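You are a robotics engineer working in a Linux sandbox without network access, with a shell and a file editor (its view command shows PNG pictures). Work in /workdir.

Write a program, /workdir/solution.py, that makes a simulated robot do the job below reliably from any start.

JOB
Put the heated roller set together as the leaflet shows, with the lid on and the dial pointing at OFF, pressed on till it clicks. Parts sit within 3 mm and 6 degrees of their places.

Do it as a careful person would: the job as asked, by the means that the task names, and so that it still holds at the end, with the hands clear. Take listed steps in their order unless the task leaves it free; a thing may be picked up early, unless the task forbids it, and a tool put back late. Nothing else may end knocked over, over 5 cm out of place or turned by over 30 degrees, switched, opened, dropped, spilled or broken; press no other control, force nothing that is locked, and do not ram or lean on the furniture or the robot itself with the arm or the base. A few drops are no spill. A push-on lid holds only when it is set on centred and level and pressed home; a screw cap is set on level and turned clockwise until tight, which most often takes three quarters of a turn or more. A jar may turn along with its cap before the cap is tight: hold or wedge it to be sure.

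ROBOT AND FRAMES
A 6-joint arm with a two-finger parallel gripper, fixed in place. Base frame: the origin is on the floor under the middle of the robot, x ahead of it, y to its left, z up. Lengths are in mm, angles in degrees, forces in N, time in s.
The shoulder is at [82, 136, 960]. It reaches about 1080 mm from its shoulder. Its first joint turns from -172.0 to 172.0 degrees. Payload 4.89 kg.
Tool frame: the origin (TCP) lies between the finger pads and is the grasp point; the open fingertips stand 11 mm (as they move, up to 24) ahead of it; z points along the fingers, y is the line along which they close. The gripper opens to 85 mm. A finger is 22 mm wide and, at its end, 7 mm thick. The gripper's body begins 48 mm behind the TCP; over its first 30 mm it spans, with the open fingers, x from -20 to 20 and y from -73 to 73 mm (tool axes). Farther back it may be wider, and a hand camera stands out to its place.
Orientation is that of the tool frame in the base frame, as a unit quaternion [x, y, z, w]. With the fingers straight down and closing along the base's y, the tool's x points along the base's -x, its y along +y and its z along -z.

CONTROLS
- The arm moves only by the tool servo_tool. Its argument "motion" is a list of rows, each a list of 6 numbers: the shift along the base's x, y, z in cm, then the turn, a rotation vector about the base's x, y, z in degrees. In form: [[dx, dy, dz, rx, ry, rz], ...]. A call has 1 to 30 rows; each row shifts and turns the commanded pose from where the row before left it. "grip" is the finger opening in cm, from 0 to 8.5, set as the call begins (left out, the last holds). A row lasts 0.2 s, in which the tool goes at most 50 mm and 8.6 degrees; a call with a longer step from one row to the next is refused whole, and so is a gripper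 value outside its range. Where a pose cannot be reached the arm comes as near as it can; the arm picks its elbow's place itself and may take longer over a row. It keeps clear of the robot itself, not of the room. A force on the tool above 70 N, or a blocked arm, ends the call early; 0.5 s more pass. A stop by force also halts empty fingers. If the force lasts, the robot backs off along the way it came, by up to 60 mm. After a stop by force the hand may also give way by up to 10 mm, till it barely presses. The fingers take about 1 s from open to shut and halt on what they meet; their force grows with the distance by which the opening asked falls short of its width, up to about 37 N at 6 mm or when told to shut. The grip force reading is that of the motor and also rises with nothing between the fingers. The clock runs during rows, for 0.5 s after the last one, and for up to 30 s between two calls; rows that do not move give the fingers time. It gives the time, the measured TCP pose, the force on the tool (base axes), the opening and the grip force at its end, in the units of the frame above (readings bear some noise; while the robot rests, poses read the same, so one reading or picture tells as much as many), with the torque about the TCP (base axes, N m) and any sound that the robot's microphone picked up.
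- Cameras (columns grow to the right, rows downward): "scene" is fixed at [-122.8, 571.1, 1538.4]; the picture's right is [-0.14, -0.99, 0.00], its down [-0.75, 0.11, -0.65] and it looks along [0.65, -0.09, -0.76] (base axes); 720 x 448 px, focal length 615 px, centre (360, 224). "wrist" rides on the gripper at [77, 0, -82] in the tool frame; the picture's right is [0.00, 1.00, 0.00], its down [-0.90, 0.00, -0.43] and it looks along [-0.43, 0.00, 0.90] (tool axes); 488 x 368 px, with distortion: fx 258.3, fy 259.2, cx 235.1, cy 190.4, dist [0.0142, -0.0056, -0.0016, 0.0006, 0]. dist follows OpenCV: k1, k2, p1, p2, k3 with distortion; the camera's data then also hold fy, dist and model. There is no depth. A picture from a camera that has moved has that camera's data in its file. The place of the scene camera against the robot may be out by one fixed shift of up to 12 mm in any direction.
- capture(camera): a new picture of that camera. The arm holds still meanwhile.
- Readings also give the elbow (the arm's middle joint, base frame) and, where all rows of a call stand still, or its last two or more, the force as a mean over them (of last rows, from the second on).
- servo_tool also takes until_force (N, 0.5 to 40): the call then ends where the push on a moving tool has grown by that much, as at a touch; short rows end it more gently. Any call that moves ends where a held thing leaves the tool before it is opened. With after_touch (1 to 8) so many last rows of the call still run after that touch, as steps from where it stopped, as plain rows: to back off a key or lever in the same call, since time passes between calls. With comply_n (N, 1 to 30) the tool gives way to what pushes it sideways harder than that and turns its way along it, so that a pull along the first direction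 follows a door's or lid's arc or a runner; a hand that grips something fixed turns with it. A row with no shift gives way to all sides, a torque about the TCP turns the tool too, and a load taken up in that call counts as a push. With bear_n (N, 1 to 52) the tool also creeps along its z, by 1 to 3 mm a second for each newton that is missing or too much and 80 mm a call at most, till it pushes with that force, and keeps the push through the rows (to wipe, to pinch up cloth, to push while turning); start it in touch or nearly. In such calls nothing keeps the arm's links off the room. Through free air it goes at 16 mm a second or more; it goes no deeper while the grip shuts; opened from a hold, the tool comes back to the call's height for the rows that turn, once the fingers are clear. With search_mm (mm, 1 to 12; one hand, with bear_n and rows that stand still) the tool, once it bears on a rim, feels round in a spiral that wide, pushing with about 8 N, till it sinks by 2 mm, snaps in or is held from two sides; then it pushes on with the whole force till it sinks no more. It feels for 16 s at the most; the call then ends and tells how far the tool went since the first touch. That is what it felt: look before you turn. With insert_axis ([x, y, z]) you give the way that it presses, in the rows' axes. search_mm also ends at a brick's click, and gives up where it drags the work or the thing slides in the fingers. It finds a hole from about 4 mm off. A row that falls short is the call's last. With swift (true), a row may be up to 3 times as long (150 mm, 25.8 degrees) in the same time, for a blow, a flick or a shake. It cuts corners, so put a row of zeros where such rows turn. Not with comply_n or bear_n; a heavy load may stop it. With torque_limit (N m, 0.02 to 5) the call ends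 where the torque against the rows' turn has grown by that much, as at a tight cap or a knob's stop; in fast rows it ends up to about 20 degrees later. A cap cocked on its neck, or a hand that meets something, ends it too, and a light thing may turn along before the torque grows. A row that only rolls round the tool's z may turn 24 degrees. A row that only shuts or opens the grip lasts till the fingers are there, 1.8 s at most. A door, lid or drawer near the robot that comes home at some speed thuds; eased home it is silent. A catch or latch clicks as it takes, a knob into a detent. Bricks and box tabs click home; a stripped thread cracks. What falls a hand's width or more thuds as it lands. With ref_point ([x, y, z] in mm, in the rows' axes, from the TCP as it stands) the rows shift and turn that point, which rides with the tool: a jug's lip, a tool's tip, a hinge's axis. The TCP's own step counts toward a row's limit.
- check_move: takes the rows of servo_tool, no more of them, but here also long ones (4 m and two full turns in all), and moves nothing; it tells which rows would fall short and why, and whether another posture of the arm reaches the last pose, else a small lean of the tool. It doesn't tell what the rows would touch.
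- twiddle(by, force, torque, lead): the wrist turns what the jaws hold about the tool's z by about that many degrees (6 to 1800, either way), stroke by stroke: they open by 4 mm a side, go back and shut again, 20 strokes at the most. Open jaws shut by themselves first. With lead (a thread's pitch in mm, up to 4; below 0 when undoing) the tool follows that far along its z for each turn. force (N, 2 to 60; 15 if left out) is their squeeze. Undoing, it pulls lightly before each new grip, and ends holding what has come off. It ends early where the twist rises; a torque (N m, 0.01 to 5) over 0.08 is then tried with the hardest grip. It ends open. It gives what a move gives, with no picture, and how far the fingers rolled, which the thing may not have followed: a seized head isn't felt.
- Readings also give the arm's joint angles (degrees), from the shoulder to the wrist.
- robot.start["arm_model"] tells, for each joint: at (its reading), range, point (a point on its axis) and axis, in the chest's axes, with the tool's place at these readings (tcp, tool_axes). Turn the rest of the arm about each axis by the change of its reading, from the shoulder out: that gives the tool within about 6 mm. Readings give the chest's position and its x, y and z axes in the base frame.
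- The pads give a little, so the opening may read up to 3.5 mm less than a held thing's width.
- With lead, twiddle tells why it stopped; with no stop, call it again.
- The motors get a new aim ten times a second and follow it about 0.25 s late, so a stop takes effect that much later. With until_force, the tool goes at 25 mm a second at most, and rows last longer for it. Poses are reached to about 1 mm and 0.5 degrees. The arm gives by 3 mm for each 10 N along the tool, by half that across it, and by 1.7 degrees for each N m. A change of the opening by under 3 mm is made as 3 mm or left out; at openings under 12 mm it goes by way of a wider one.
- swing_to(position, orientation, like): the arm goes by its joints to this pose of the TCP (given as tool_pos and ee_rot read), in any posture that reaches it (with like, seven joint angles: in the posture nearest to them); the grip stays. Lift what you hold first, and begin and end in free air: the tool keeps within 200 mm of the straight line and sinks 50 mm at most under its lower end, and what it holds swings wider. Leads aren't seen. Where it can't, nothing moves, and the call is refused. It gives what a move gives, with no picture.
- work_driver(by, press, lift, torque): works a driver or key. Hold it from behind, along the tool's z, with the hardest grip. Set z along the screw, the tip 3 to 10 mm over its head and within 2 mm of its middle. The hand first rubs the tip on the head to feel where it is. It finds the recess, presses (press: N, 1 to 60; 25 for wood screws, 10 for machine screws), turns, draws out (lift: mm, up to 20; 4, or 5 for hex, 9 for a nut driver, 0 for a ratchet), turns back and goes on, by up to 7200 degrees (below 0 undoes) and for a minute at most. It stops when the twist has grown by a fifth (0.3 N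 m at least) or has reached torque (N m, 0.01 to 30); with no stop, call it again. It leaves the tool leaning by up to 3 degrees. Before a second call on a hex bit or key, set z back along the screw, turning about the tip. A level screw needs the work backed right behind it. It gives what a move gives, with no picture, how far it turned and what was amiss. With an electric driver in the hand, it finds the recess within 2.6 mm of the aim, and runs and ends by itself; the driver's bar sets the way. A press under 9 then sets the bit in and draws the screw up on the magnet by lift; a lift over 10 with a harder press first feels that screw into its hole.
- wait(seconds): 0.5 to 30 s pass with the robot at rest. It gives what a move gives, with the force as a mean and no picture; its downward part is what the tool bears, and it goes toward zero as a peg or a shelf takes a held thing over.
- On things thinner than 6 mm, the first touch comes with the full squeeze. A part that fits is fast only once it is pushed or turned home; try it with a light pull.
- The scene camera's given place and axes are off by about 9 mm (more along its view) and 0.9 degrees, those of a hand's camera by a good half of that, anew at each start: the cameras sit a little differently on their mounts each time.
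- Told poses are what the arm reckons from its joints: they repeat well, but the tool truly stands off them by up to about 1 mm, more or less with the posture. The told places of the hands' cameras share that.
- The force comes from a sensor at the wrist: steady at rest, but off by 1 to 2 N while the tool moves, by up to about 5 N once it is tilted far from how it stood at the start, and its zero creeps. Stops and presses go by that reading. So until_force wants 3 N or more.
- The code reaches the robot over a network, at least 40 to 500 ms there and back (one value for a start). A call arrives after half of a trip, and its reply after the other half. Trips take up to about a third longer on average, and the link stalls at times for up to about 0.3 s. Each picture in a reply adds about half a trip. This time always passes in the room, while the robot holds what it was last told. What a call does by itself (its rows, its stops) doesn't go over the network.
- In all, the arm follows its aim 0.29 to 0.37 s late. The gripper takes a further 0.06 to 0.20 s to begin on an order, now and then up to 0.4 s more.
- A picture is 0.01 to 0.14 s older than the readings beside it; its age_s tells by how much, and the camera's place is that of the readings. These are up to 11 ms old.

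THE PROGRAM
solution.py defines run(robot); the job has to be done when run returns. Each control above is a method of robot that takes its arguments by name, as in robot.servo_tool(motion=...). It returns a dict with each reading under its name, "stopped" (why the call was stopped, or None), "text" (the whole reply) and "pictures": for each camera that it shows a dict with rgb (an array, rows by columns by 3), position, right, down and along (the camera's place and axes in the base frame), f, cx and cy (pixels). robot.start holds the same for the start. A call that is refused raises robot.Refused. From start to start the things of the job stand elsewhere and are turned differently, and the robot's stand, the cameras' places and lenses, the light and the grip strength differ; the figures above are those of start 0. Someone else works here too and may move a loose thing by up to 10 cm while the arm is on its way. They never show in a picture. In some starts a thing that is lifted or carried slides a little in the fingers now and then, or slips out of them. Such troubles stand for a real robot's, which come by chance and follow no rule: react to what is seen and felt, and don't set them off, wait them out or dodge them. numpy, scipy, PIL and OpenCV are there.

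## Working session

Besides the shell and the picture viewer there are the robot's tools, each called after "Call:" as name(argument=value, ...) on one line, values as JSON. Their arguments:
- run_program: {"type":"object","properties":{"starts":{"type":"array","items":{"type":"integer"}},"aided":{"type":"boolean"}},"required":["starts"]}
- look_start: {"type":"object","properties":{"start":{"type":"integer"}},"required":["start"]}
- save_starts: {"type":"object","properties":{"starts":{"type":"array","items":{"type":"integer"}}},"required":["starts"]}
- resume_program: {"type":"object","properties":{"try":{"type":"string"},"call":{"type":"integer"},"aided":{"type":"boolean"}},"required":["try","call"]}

Start 0 reads:
time: 0.0
tool_pos: [557.3, 56.3, 1026.0]
ee_rot: [0.0, 1.0, 0.0, 0.0]
ft_force: [0.0, 0.0, 0.0]
wrist_torque: [0.0, 0.0, 0.0]
gripper_width: 85.2
grasp_force: 0.1
joint angles: [-9.1, 1.1, 0.0, 106.2, 107.3, 90.0, -9.1]
elbow: [68.8, 6.0, 1385.0]
chest position: [0.1, 0.1, 960.0]
chest axes: [[1.0, 0.0, 0.0], [0.0, 1.0, 0.0], [0.0, 0.0, 1.0]]
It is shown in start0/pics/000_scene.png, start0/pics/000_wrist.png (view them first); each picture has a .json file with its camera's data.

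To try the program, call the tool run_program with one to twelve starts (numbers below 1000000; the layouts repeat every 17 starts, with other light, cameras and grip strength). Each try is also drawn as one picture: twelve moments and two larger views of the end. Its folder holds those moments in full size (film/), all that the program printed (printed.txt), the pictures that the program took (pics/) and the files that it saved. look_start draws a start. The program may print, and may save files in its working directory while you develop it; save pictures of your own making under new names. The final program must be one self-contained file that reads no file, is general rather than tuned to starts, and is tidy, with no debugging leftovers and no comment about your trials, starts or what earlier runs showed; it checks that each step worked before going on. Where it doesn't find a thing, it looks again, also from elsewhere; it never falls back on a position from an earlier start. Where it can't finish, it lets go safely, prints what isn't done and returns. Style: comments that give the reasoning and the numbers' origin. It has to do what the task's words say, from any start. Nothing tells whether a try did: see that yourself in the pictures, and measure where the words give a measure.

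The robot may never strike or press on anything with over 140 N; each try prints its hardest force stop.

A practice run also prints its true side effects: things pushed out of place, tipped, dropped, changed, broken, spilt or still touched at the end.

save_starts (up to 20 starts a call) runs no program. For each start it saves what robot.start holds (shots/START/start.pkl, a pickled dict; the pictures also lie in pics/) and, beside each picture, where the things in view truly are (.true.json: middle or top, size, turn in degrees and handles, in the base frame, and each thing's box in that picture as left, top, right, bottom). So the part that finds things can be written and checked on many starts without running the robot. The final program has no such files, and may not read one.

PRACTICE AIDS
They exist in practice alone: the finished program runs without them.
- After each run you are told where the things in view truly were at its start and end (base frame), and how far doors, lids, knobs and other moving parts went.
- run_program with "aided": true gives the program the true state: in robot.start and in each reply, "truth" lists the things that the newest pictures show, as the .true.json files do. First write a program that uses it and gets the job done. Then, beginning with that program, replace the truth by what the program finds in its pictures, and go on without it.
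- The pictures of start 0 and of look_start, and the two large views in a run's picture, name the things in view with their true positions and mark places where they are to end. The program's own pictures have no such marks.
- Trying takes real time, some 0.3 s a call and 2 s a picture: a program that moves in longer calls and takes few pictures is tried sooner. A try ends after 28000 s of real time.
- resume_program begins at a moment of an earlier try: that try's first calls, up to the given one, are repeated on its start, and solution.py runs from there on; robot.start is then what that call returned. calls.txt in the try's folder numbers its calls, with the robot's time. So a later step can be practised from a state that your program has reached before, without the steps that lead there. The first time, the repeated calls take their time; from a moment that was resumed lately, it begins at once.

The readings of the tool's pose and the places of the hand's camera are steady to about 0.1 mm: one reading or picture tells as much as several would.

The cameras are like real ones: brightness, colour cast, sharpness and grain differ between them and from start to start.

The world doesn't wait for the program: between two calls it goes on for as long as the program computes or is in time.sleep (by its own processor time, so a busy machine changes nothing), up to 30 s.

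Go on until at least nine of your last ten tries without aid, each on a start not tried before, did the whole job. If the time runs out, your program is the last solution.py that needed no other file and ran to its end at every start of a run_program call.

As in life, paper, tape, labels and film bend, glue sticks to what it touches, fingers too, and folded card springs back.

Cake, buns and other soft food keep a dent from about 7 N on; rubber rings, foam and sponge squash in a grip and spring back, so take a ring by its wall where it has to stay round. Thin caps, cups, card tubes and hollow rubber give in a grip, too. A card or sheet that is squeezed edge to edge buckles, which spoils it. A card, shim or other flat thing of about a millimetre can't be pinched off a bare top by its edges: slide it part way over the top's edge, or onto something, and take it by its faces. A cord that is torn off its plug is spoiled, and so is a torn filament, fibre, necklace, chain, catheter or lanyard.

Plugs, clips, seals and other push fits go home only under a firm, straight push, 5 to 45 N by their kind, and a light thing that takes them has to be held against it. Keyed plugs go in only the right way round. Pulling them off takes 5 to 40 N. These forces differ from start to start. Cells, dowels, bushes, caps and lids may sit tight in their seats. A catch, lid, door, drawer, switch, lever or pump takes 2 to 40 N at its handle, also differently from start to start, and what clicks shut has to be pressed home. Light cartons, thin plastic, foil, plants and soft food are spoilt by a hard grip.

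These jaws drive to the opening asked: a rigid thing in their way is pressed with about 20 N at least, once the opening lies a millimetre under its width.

```bash
cd /workdir; ls -laR . | head -50; cat start0/pics/*.json
```

```text
.:
total 16
drwxr-xr-x  4 agent agent 4096 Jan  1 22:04 .
drwxr-xr-x 22 root  root  4096 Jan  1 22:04 ..
drwxr-xr-x  2 agent agent 4096 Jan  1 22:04 pics
drwxr-xr-x  3 agent agent 4096 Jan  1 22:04 start0

./pics:
total 8
drwxr-xr-x 2 agent agent 4096 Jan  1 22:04 .
drwxr-xr-x 4 agent agent 4096 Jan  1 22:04 ..

./start0:
total 12
drwxr-xr-x 3 agent agent 4096 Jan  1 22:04 .
drwxr-xr-x 4 agent agent 4096 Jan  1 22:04 ..
drwxr-xr-x 2 agent agent 4096 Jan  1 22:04 pics

./start0/pics:
total 812
drwxr-xr-x 2 agent agent   4096 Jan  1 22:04 .
drwxr-xr-x 3 agent agent   4096 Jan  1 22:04 ..
-rw-r--r-- 1 agent agent    197 Jan  1  1970 000_scene.json
-rw-r--r-- 1 agent agent 569313 Jan  1  1970 000_scene.png
-rw-r--r-- 1 agent agent    270 Jan  1  1970 000_wrist.json
-rw-r--r-- 1 agent agent 242566 Jan  1  1970 000_wrist.png
{"position": [-122.8, 571.1, 1538.4], "right": [-0.1396, -0.9902, 0.0], "down": [-0.7486, 0.1056, -0.6546], "along": [0.6481, -0.0914, -0.756], "f": 615.4, "cx": 360.0, "cy": 224.0, "age_s": 0.115}{"position": [480.5, 56.6, 1108.3], "right": [0.0001, 1.0, -0.0003], "down": [0.9024, -0.0, 0.4309], "along": [0.4309, -0.0002, -0.9024], "f": 258.3, "cx": 235.1, "cy": 190.4, "fy": 259.2, "dist": [0.0142, -0.0056, -0.0016, 0.0006, 0], "model": "radial", "age_s": 0.113}
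```

View /workdir/start0/pics/000_scene.png

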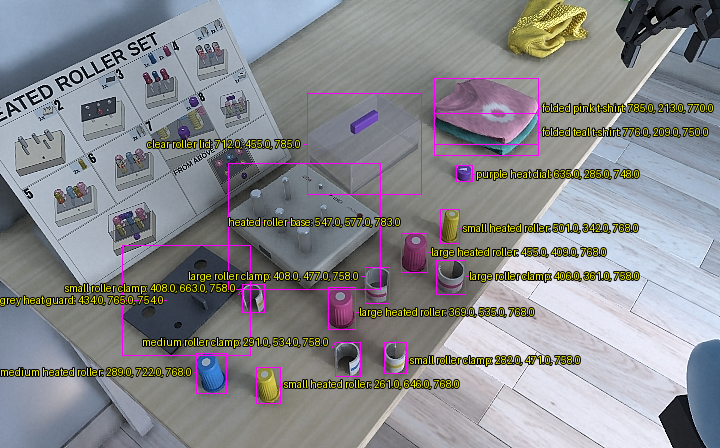

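View /workdir/start0/pics/000_wrist.png

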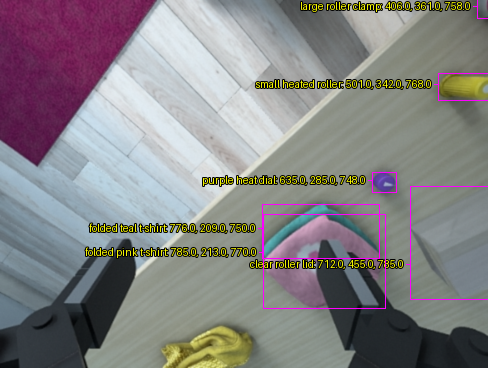

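Call:
save_starts(starts=[0,1,2,3,4,5,6,7,8,9,10,11,12,13,14,15,16])

```text
shots/0: start.pkl, pics/000_scene.true.json, pics/000_wrist.true.json
shots/1: start.pkl, pics/000_scene.true.json, pics/000_wrist.true.json
shots/2: start.pkl, pics/000_scene.true.json, pics/000_wrist.true.json
shots/3: start.pkl, pics/000_scene.true.json, pics/000_wrist.true.json
shots/4: start.pkl, pics/000_scene.true.json, pics/000_wrist.true.json
shots/5: start.pkl, pics/000_scene.true.json, pics/000_wrist.true.json
shots/6: start.pkl, pics/000_scene.true.json, pics/000_wrist.true.json
shots/7: start.pkl, pics/000_scene.true.json, pics/000_wrist.true.json
shots/8: start.pkl, pics/000_scene.true.json, pics/000_wrist.true.json
shots/9: start.pkl, pics/000_scene.true.json, pics/000_wrist.true.json
shots/10: start.pkl, pics/000_scene.true.json, pics/000_wrist.true.json
shots/11: start.pkl, pics/000_scene.true.json, pics/000_wrist.true.json
shots/12: start.pkl, pics/000_scene.true.json, pics/000_wrist.true.json
shots/13: start.pkl, pics/000_scene.true.json, pics/000_wrist.true.json
shots/14: start.pkl, pics/000_scene.true.json, pics/000_wrist.true.json
shots/15: start.pkl, pics/000_scene.true.json, pics/000_wrist.true.json
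shots/16: start.pkl, pics/000_scene.true.json, pics/000_wrist.true.json
```

```bash
cd /workdir; ls -R shots | head -30; cat shots/0/pics/*scene.true.json; nproc; free -g; python3 -c "import cv2,scipy,numpy,sys;print(cv2.__version__,scipy.__version__,numpy.__version__,sys.version)"; pip list 2>/dev/null
```

```text
shots:
0
1
10
11
12
13
14
15
16
2
3
4
5
6
7
8
9

shots/0:
pics
start.pkl

shots/0/pics:
000_scene.json
000_scene.png
000_scene.true.json
000_wrist.json
000_wrist.png
000_wrist.true.json
{"time_s": 0.0, "things": [{"name": "heated roller base", "centre": [547.0, 577.0, 783.0], "size": [190.0, 170.0, 86.0], "yaw": 40.0, "tilt": 0, "foot_top_z": [740.0, 826.0], "box": [228, 163, 380, 289]}, {"name": "grey heat guard", "centre": [434.0, 765.0, 754.0], "size": [166.0, 106.0, 28.0], "yaw": -43.0, "tilt": 0, "foot_top_z": [740.0, 768.0], "box": [122, 245, 250, 355]}, {"name": "large heated roller", "centre": [455.0, 409.0, 768.0], "size": [40.0, 40.0, 56.0], "yaw": -180.0, "tilt": 0, "foot_top_z": [740.0, 796.0], "box": [401, 233, 427, 272]}, {"name": "large roller clamp", "centre": [408.0, 477.0, 758.0], "size": [39.0, 34.0, 36.0], "yaw": -14.0, "tilt": 0, "foot_top_z": [740.0, 776.0], "box": [365, 267, 389, 303]}, {"name": "medium heated roller", "centre": [289.0, 722.0, 768.0], "size": [34.0, 34.0, 56.0], "yaw": 50.0, "tilt": 0, "foot_top_z": [740.0, 796.0], "box": [196, 353, 226, 393]}, {"name": "medium roller clamp", "centre": [291.0, 534.0, 758.0], "size": [33.0, 29.0, 36.0], "yaw": -128.0, "tilt": 0, "foot_top_z": [740.0, 776.0], "box": [335, 342, 360, 376]}, {"name": "large heated roller", "centre": [369.0, 535.0, 768.0], "size": [40.0, 40.0, 56.0], "yaw": -39.0, "tilt": 0, "foot_top_z": [740.0, 796.0], "box": [328, 287, 355, 329]}, {"name": "large roller clamp",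 "centre": [406.0, 361.0, 758.0], "size": [39.0, 34.0, 36.0], "yaw": 105.0, "tilt": 0, "foot_top_z": [740.0, 776.0], "box": [436, 260, 465, 294]}, {"name": "small heated roller", "centre": [501.0, 342.0, 768.0], "size": [29.0, 29.0, 56.0], "yaw": -18.0, "tilt": 0, "foot_top_z": [740.0, 796.0], "box": [440, 209, 459, 243]}, {"name": "small roller clamp", "centre": [408.0, 663.0, 758.0], "size": [29.0, 25.0, 36.0], "yaw": -106.0, "tilt": 0, "foot_top_z": [740.0, 776.0], "box": [242, 284, 264, 312]}, {"name": "small heated roller", "centre": [261.0, 646.0, 768.0], "size": [29.0, 29.0, 56.0], "yaw": -78.0, "tilt": 0, "foot_top_z": [740.0, 796.0], "box": [256, 367, 280, 403]}, {"name": "small roller clamp", "centre": [282.0, 471.0, 758.0], "size": [29.0, 25.0, 36.0], "yaw": 36.0, "tilt": 0, "foot_top_z": [740.0, 776.0], "box": [384, 342, 406, 373]}, {"name": "clear roller lid", "centre": [712.0, 455.0, 785.0], "size": [175.0, 115.0, 90.0], "yaw": 126.0, "tilt": 0, "foot_top_z": [740.0, 830.0], "box": [307, 93, 421, 194]}, {"name": "purple heat dial", "centre": [635.0, 285.0, 748.0], "size": [26.0, 26.0, 17.0], "yaw": -99.0, "tilt": 0, "foot_top_z": [740.0, 757.0], "box": [456, 165, 472, 181]}, {"name": "folded pink t-shirt", "centre": [785.0, 213.0, 770.0], "size": [163.0, 178.0, 20.0], "yaw": -44.0, "tilt": 0, "foot_top_z": [758.0, 782.0], "box": [434, 78, 538, 144]}, {"name": "folded teal t-shirt", "centre": [776.0, 209.0, 750.0], "size": [163.0, 178.0, 20.0], "yaw": -46.0, "tilt": 0, "foot_top_z": [738.0, 762.0], "box": [434, 113, 538, 155]}]}2
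               total        used        free      shared  buff/cache   available
Mem:               3           0           3           0           0           3
Swap:              0           0           0
4.12.0 1.16.1 2.3.5 3.13.15 (main, Aug  5 2026, 12:25:43) [GCC 15.3.0]
```

```bash
cd /workdir; cat > /tmp/a.py <<'E'
import pickle,json,cv2,numpy as np
s=pickle.load(open('shots/0/start.pkl','rb'))
for k,v in s.items():
    if k=='pictures':
        for c,p in v.items(): print(c,{a:(b if a!='rgb' else b.shape) for a,b in p.items()})
    else: print(k,v)
ims=[]
for i in range(17):
    s=pickle.load(open(f'shots/{i}/start.pkl','rb'))
    im=s['pictures']['scene']['rgb'][:,:,::-1].copy()
    cv2.putText(im,str(i),(5,25),0,1,(0,0,255),2)
    ims.append(im)
    print(i,s['tool_pos'],s['ee_rot'],s['pictures']['scene']['position'],s['pictures']['scene']['f'],s['arm_model']['tcp'] if 'arm_model' in s else '',s.get('chest position'))
ims.append(ims[0]*0)
for k in range(3):
    cv2.imwrite(f'/tmp/m{k}.png',np.vstack([np.hstack(ims[k*6+j*2:k*6+j*2+2]) for j in range(3)]))
cv2.imwrite('/tmp/s0.png',cv2.resize(ims[0][:330,:440],None,fx=3.5,fy=3.5,interpolation=cv2.INTER_CUBIC))
E
python3 /tmp/a.py
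```

```text
stopped None
text time: 0.0
tool_pos: [557.3, 56.3, 1026.0]
ee_rot: [0.0, 1.0, 0.0, 0.0]
ft_force: [0.0, 0.0, 0.0]
wrist_torque: [0.0, 0.0, 0.0]
gripper_width: 85.2
grasp_force: 0.1
joint angles: [-9.1, 1.1, 0.0, 106.2, 107.3, 90.0, -9.1]
elbow: [68.8, 6.0, 1385.0]
chest position: [0.1, 0.1, 960.0]
chest axes: [[1.0, 0.0, 0.0], [0.0, 1.0, 0.0], [0.0, 0.0, 1.0]]
time 0.0
tool_pos [557.3, 56.3, 1026.0]
ee_rot [0.0, 1.0, 0.0, 0.0]
ft_force [0.0, 0.0, 0.0]
wrist_torque [0.0, 0.0, 0.0]
gripper_width 85.2
grasp_force 0.1
joint angles [-9.1, 1.1, 0.0, 106.2, 107.3, 90.0, -9.1]
elbow [68.8, 6.0, 1385.0]
chest position [0.1, 0.1, 960.0]
chest axes [[1.0, 0.0, 0.0], [0.0, 1.0, 0.0], [0.0, 0.0, 1.0]]
scene {'position': array([-122.8,  571.1, 1538.4]), 'right': array([-0.1396, -0.9902,  0.    ]), 'down': array([-0.7486,  0.1056, -0.6546]), 'along': array([ 0.6481, -0.0914, -0.756 ]), 'f': 615.4, 'cx': 360.0, 'cy': 224.0, 'age_s': 0.115, 'rgb': (448, 720, 3)}
wrist {'position': array([ 480.5,   56.6, 1108.3]), 'right': array([ 1.e-04,  1.e+00, -3.e-04]), 'down': array([ 0.9024, -0.    ,  0.4309]), 'along': array([ 4.309e-01, -2.000e-04, -9.024e-01]), 'f': 258.3, 'cx': 235.1, 'cy': 190.4, 'fy': 259.2, 'dist': array([ 0.0142, -0.0056, -0.0016,  0.0006,  0.    ]), 'model': 'radial', 'age_s': 0.113, 'rgb': (368, 488, 3)}
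arm_model {'at': [-9.05, 1.13, 0.0, 106.19, 107.31, 90.01, -9.06], 'range': [[-170.0, 170.0], [-95.0, 112.0], [0.0, 0.0], [2.0, 164.0], [-66.0, 273.0], [-170.0, 170.0], [-175.0, 175.0]], 'point': [[60.0, 0.0, 0.0], [81.7, 136.3, 0.0], [81.7, 136.3, 0.0], [69.4, 5.6, 424.9], [438.9, -53.3, 308.2], [458.9, 72.1, 308.2], [557.7, 56.4, 208.2]], 'axis': [[0.0, 0.0, 1.0], [0.1574, 0.9875, 0.0], [0.0, 0.0, 0.0], [0.1574, 0.9875, 0.0], [-0.1574, -0.9875, 0.0], [-0.9875, 0.1574, 0.0001], [-0.0001, -0.0001, -1.0]], 'slides': [False, False, False, False, False, False, False], 'tcp': [557.6, 56.4, 66.2], 'tool_axes': [[-1.0, -0.0001, 0.0001], [-0.0001, 1.0, -0.0001], [-0.0001, -0.0001, -1.0]]}
0 [557.3, 56.3, 1026.0] [0.0, 1.0, 0.0, 0.0] [-122.8  571.1 1538.4] 615.4 [557.6, 56.4, 66.2] [0.1, 0.1, 960.0]
1 [-9.6, 478.6, 1046.1] [-0.001, 1.0, 0.001, 0.0] [ 626.3 -176.2 1608. ] 559.1 [-9.5, 478.8, 86.1] [-0.1, -0.1, 960.0]
2 [520.5, 207.7, 1031.6] [0.002, 1.0, 0.002, 0.0] [ 440.6 -481.1 1343.6] 568.1 [520.5, 207.9, 71.6] [0.2, 0.0, 959.8]
3 [238.3, -420.3, 993.8] [0.0, 1.0, 0.0, 0.0] [-194.4 -888.1 1585.1] 576.7 [238.2, -420.2, 33.8] [-0.0, -0.0, 960.1]
4 [338.2, 410.1, 1101.1] [0.0, 1.0, 0.0, 0.0] [-594.7  697.2 2224.7] 615.4 [338.0, 410.2, 141.2] [0.1, -0.1, 960.0]
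5 [166.2, 479.9, 1029.3] [0.0, 1.0, 0.0, 0.0] [ 616.2  -82.3 1540.1] 554.7 [166.2, 479.8, 69.4] [-0.1, 0.0, 959.9]
6 [105.6, 603.4, 1088.3] [0.0, 1.0, 0.0, 0.0] [ 647.2  -76.7 1560.3] 467.3 [105.5, 603.2, 128.2] [-0.0, 0.1, 960.1]
7 [432.0, 253.9, 1005.3] [0.0, 1.0, 0.0, 0.0] [-268.2  781.3 1410.1] 608.5 [432.1, 253.8, 45.4] [-0.1, 0.0, 960.0]
8 [12.0, 590.8, 1068.0] [0.001, 1.0, 0.0, -0.001] [ 911.2 -146.5 1365.8] 537.2 [12.1, 590.7, 107.9] [0.0, -0.1, 960.0]
9 [300.0, 571.3, 1045.9] [-0.001, 1.0, 0.0, 0.0] [ 869.7   89.8 1517.8] 590.6 [300.1, 571.2, 86.0] [0.0, -0.2, 959.9]
10 [237.9, 527.8, 1043.9] [0.002, 1.0, 0.0, 0.0] [ 503.9  -22.7 1631. ] 467.6 [238.0, 528.0, 84.1] [0.3, 0.0, 960.0]
11 [178.2, 563.5, 992.0] [0.0, 1.0, 0.0, 0.0] [ 681.7  -72.7 1496.5] 514.7 [178.4, 563.5, 32.0] [-0.0, 0.0, 960.0]
12 [17.2, 551.7, 1073.5] [0.0, 1.0, 0.0, 0.0] [ 653.   -74.8 1544.3] 574.3 [17.2, 551.6, 113.6] [0.1, -0.1, 959.9]
13 [539.3, 151.5, 1072.6] [0.002, 1.0, 0.001, 0.001] [ -85.   745.9 1501.9] 537.1 [539.3, 151.3, 112.7] [-0.0, -0.0, 959.9]
14 [124.0, 537.2, 1005.5] [-0.001, 1.0, 0.0, 0.0] [ 736.3  -15.3 1568. ] 579.0 [124.1, 537.3, 45.6] [0.1, -0.2, 960.0]
15 [347.9, 299.3, 993.4] [0.0, 1.0, 0.0, 0.0] [-252.1  441.6 1344.2] 615.4 [348.0, 299.2, 33.4] [0.1, 0.1, 959.7]
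16 [106.7, 602.0, 1069.5] [0.0, 1.0, 0.0, 0.0] [ 633.6  -18.8 1498.7] 533.0 [106.7, 602.1, 109.5] [-0.1, -0.0, 960.1]
```

View /tmp/s0.png

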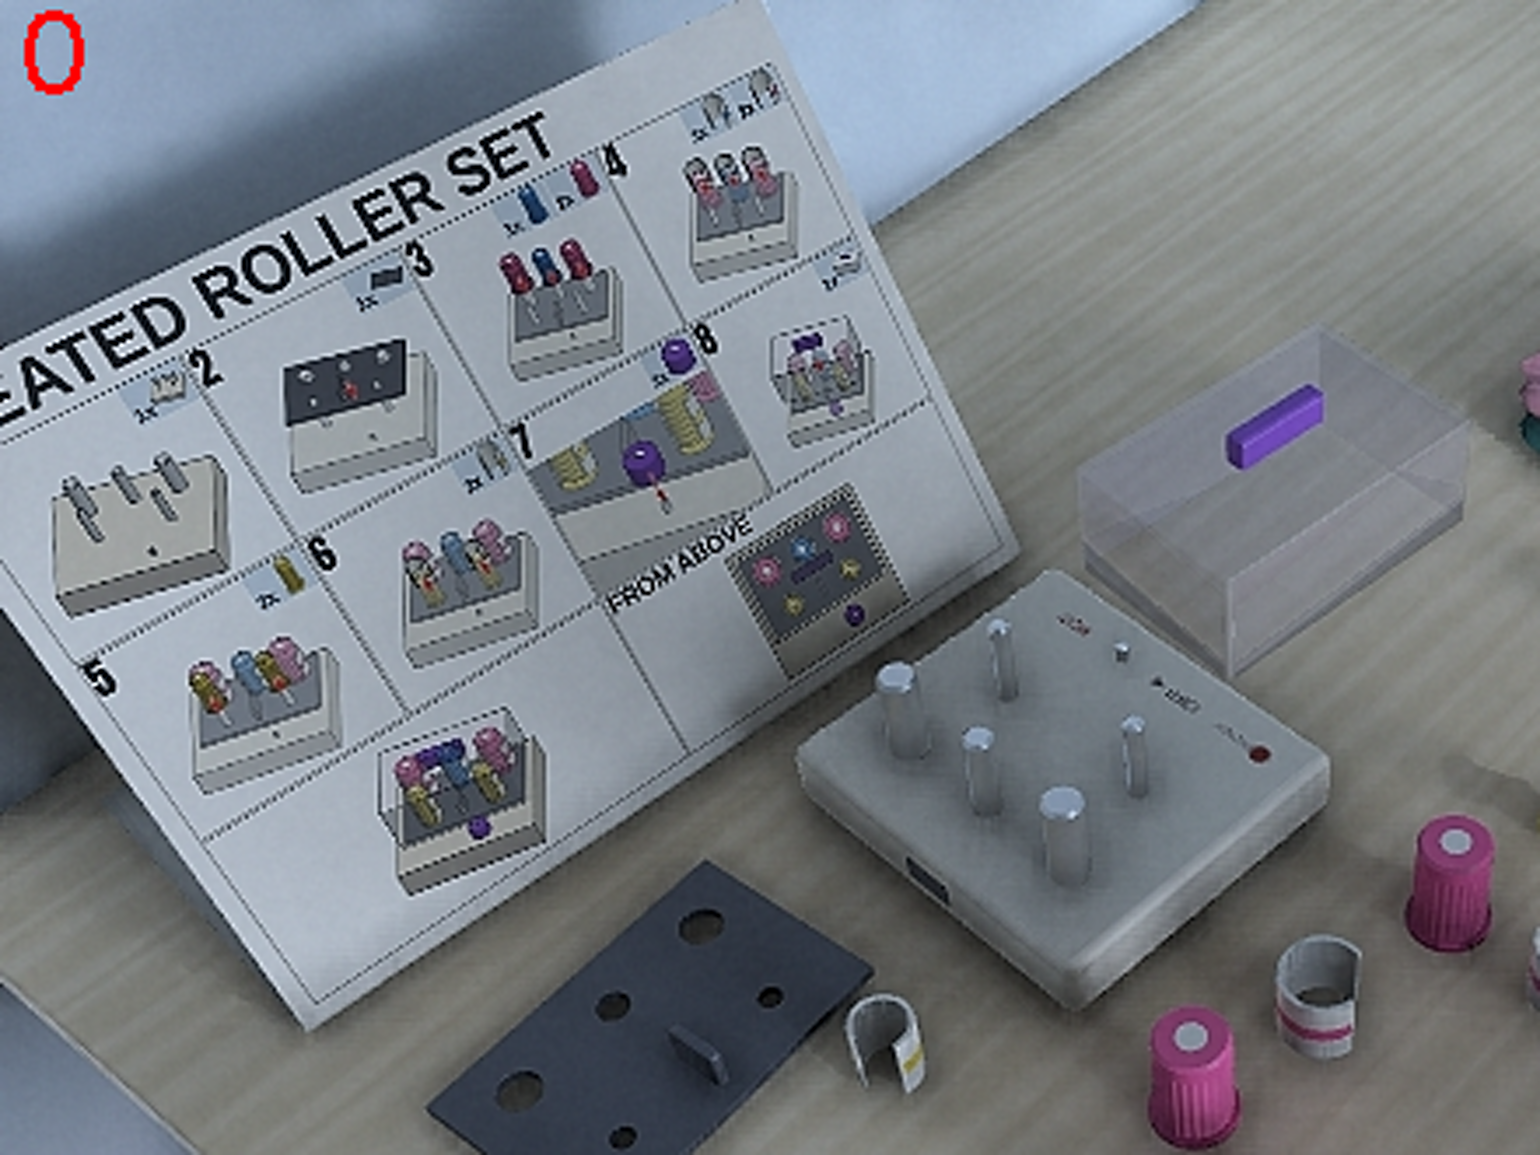

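View /tmp/m0.png

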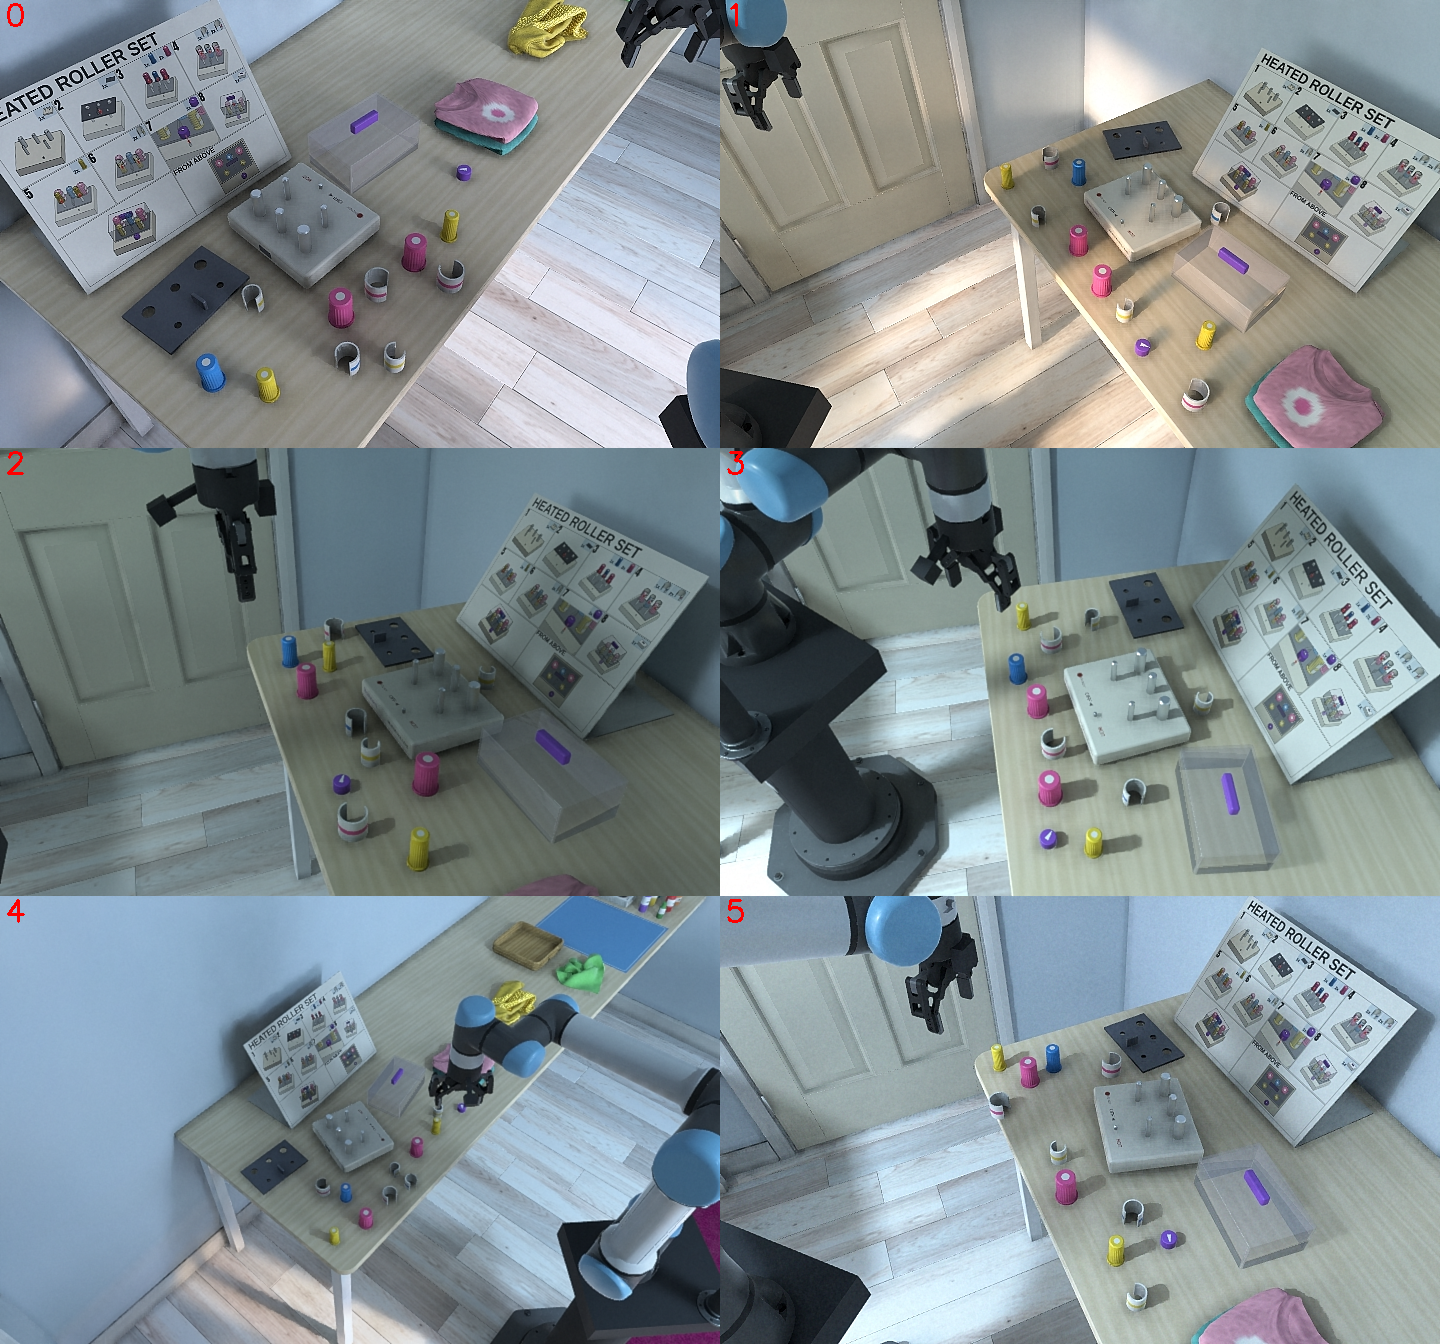

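View /tmp/m1.png

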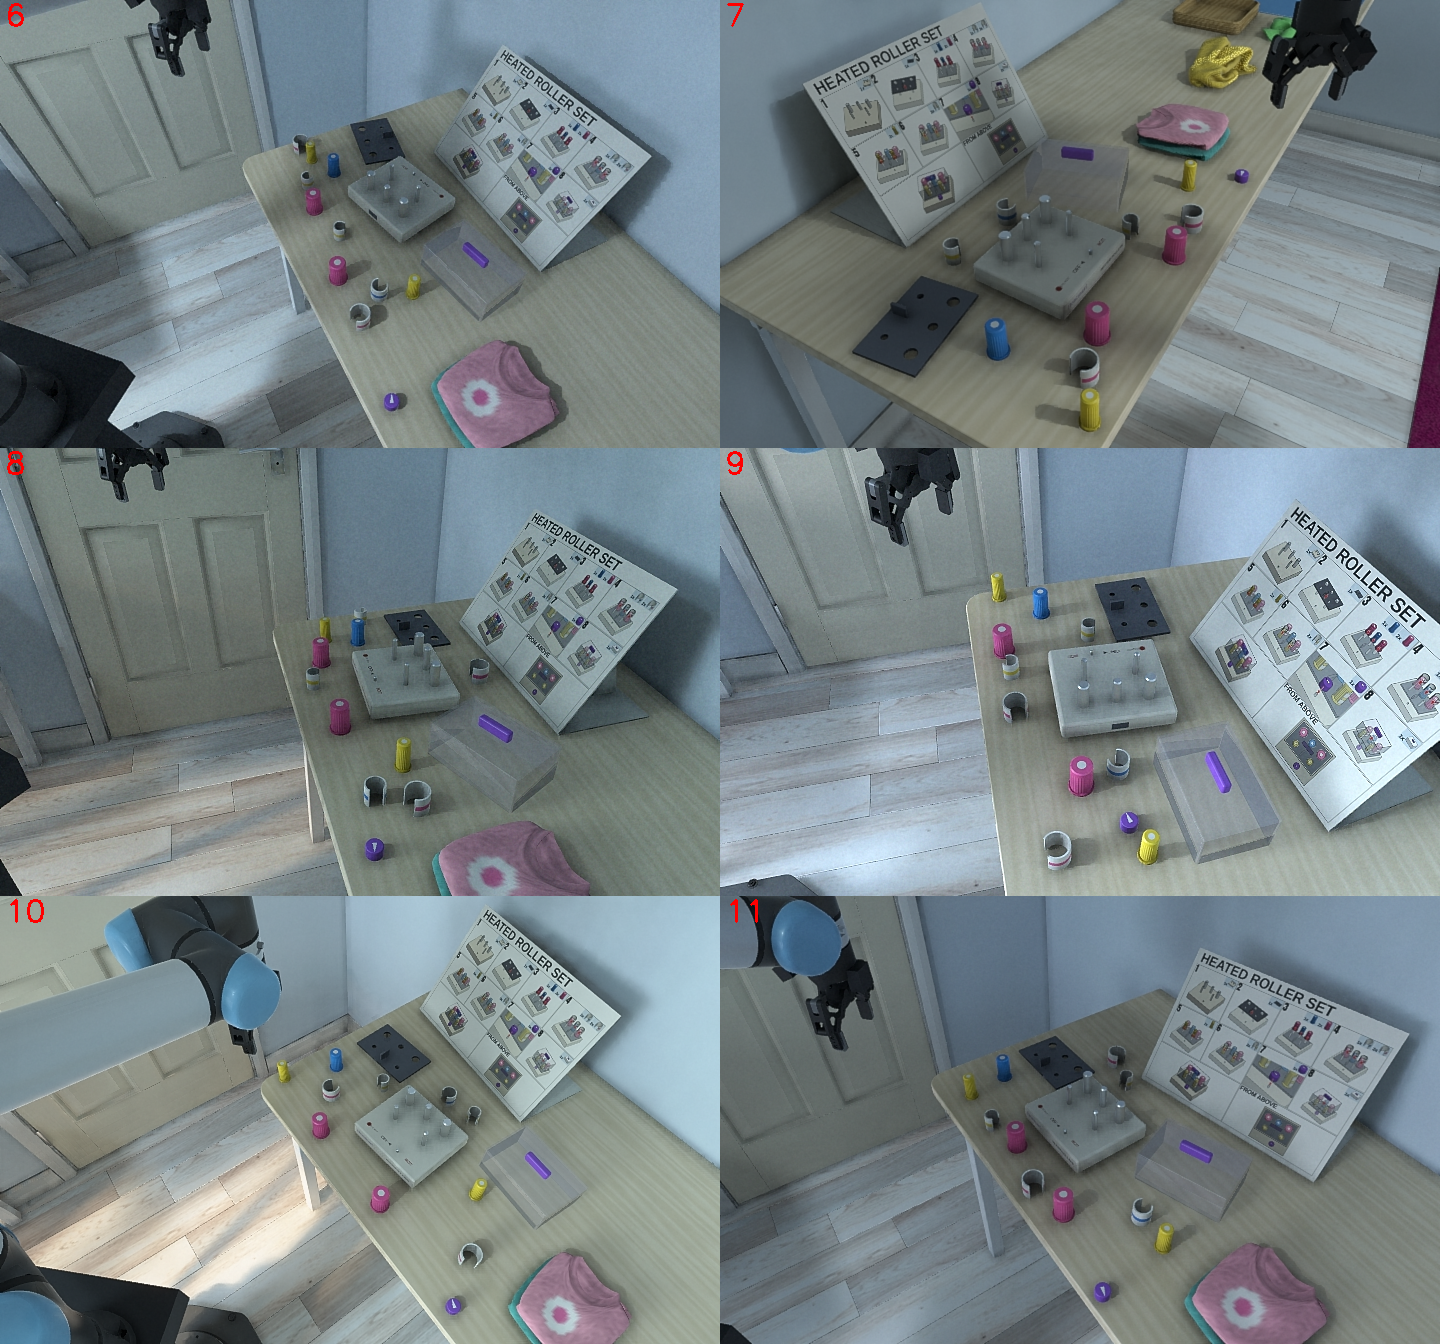

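View /tmp/m2.png

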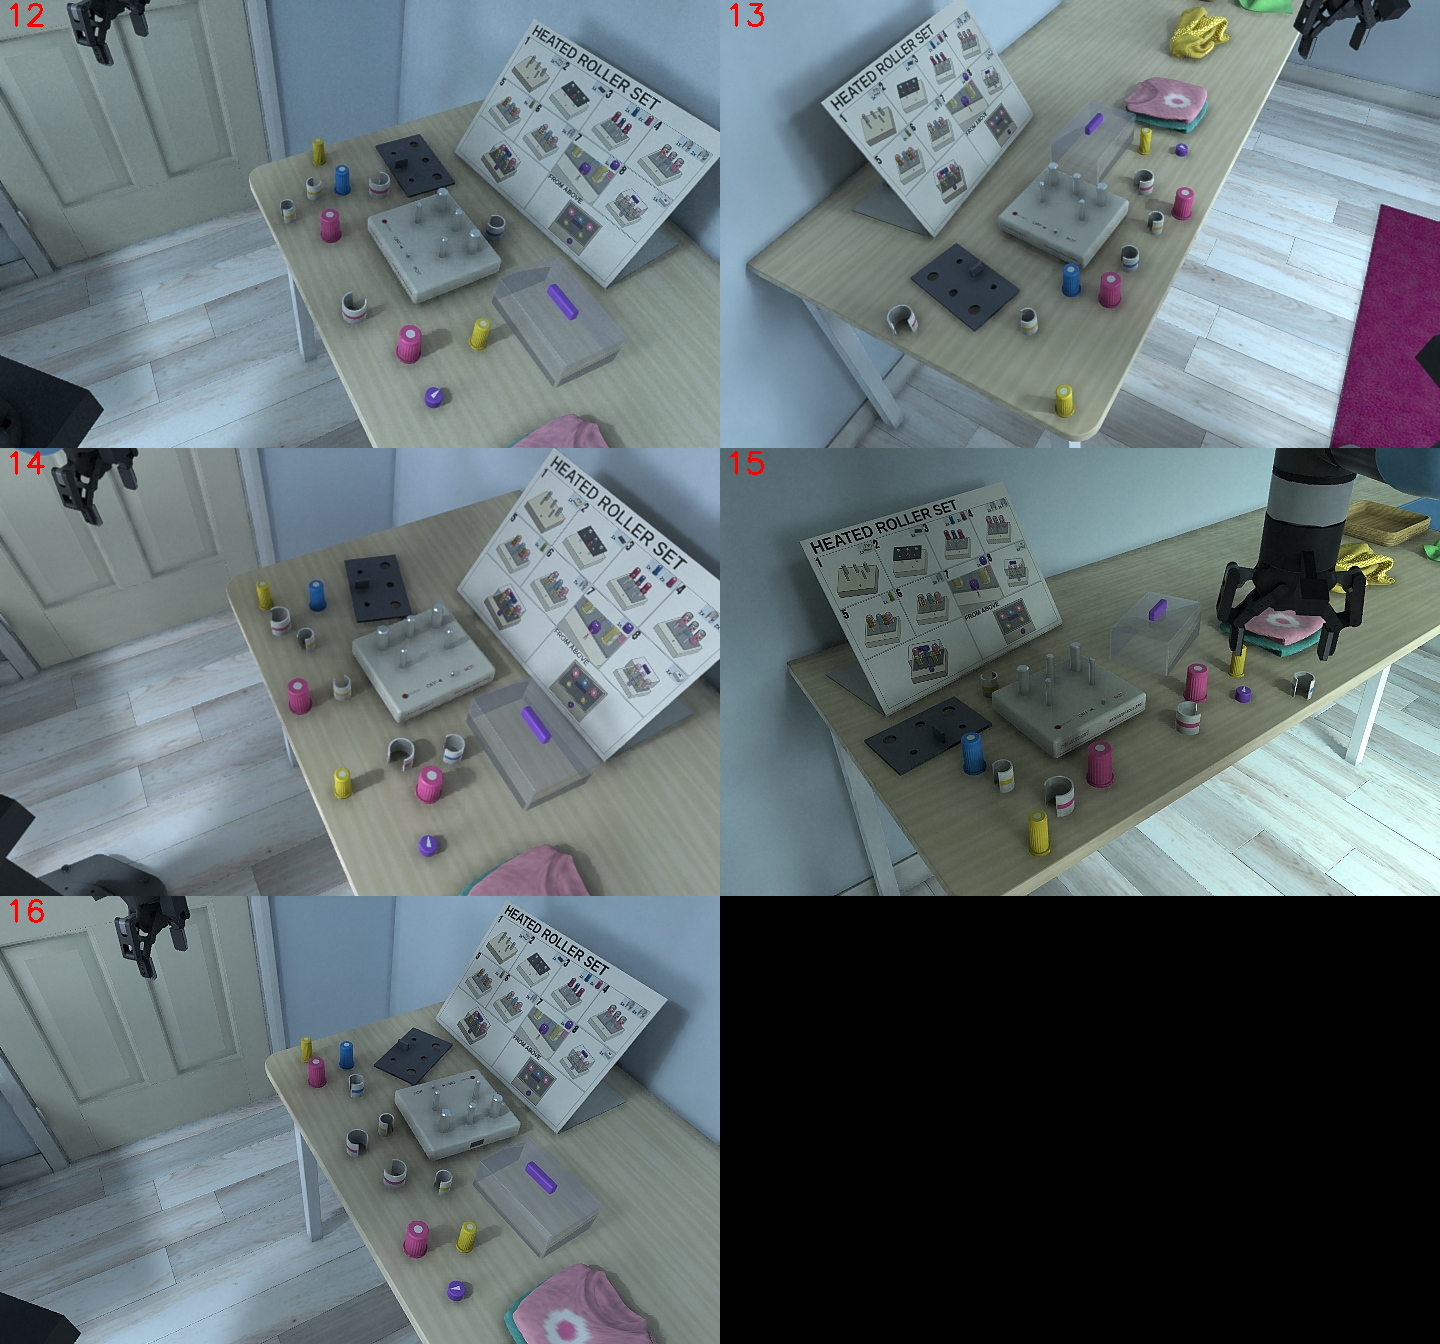

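Call:
look_start(start=7)

```text
time: 0.0
tool_pos: [432.0, 253.9, 1005.3]
ee_rot: [0.0, 1.0, 0.0, 0.0]
ft_force: [0.0, 0.0, 0.0]
wrist_torque: [0.0, 0.0, 0.0]
gripper_width: 85.2
grasp_force: 0.2
joint angles: [17.0, -5.1, 0.0, 115.4, 110.3, 90.0, 17.0]
elbow: [22.0, -4.0, 1382.8]
chest position: [-0.1, 0.0, 960.0]
chest axes: [[1.0, 0.0, 0.0], [0.0, 1.0, 0.0], [0.0, 0.0, 1.0]]
pictures: runs/002_start7/pics/000_scene.png, runs/002_start7/pics/000_wrist.png
```

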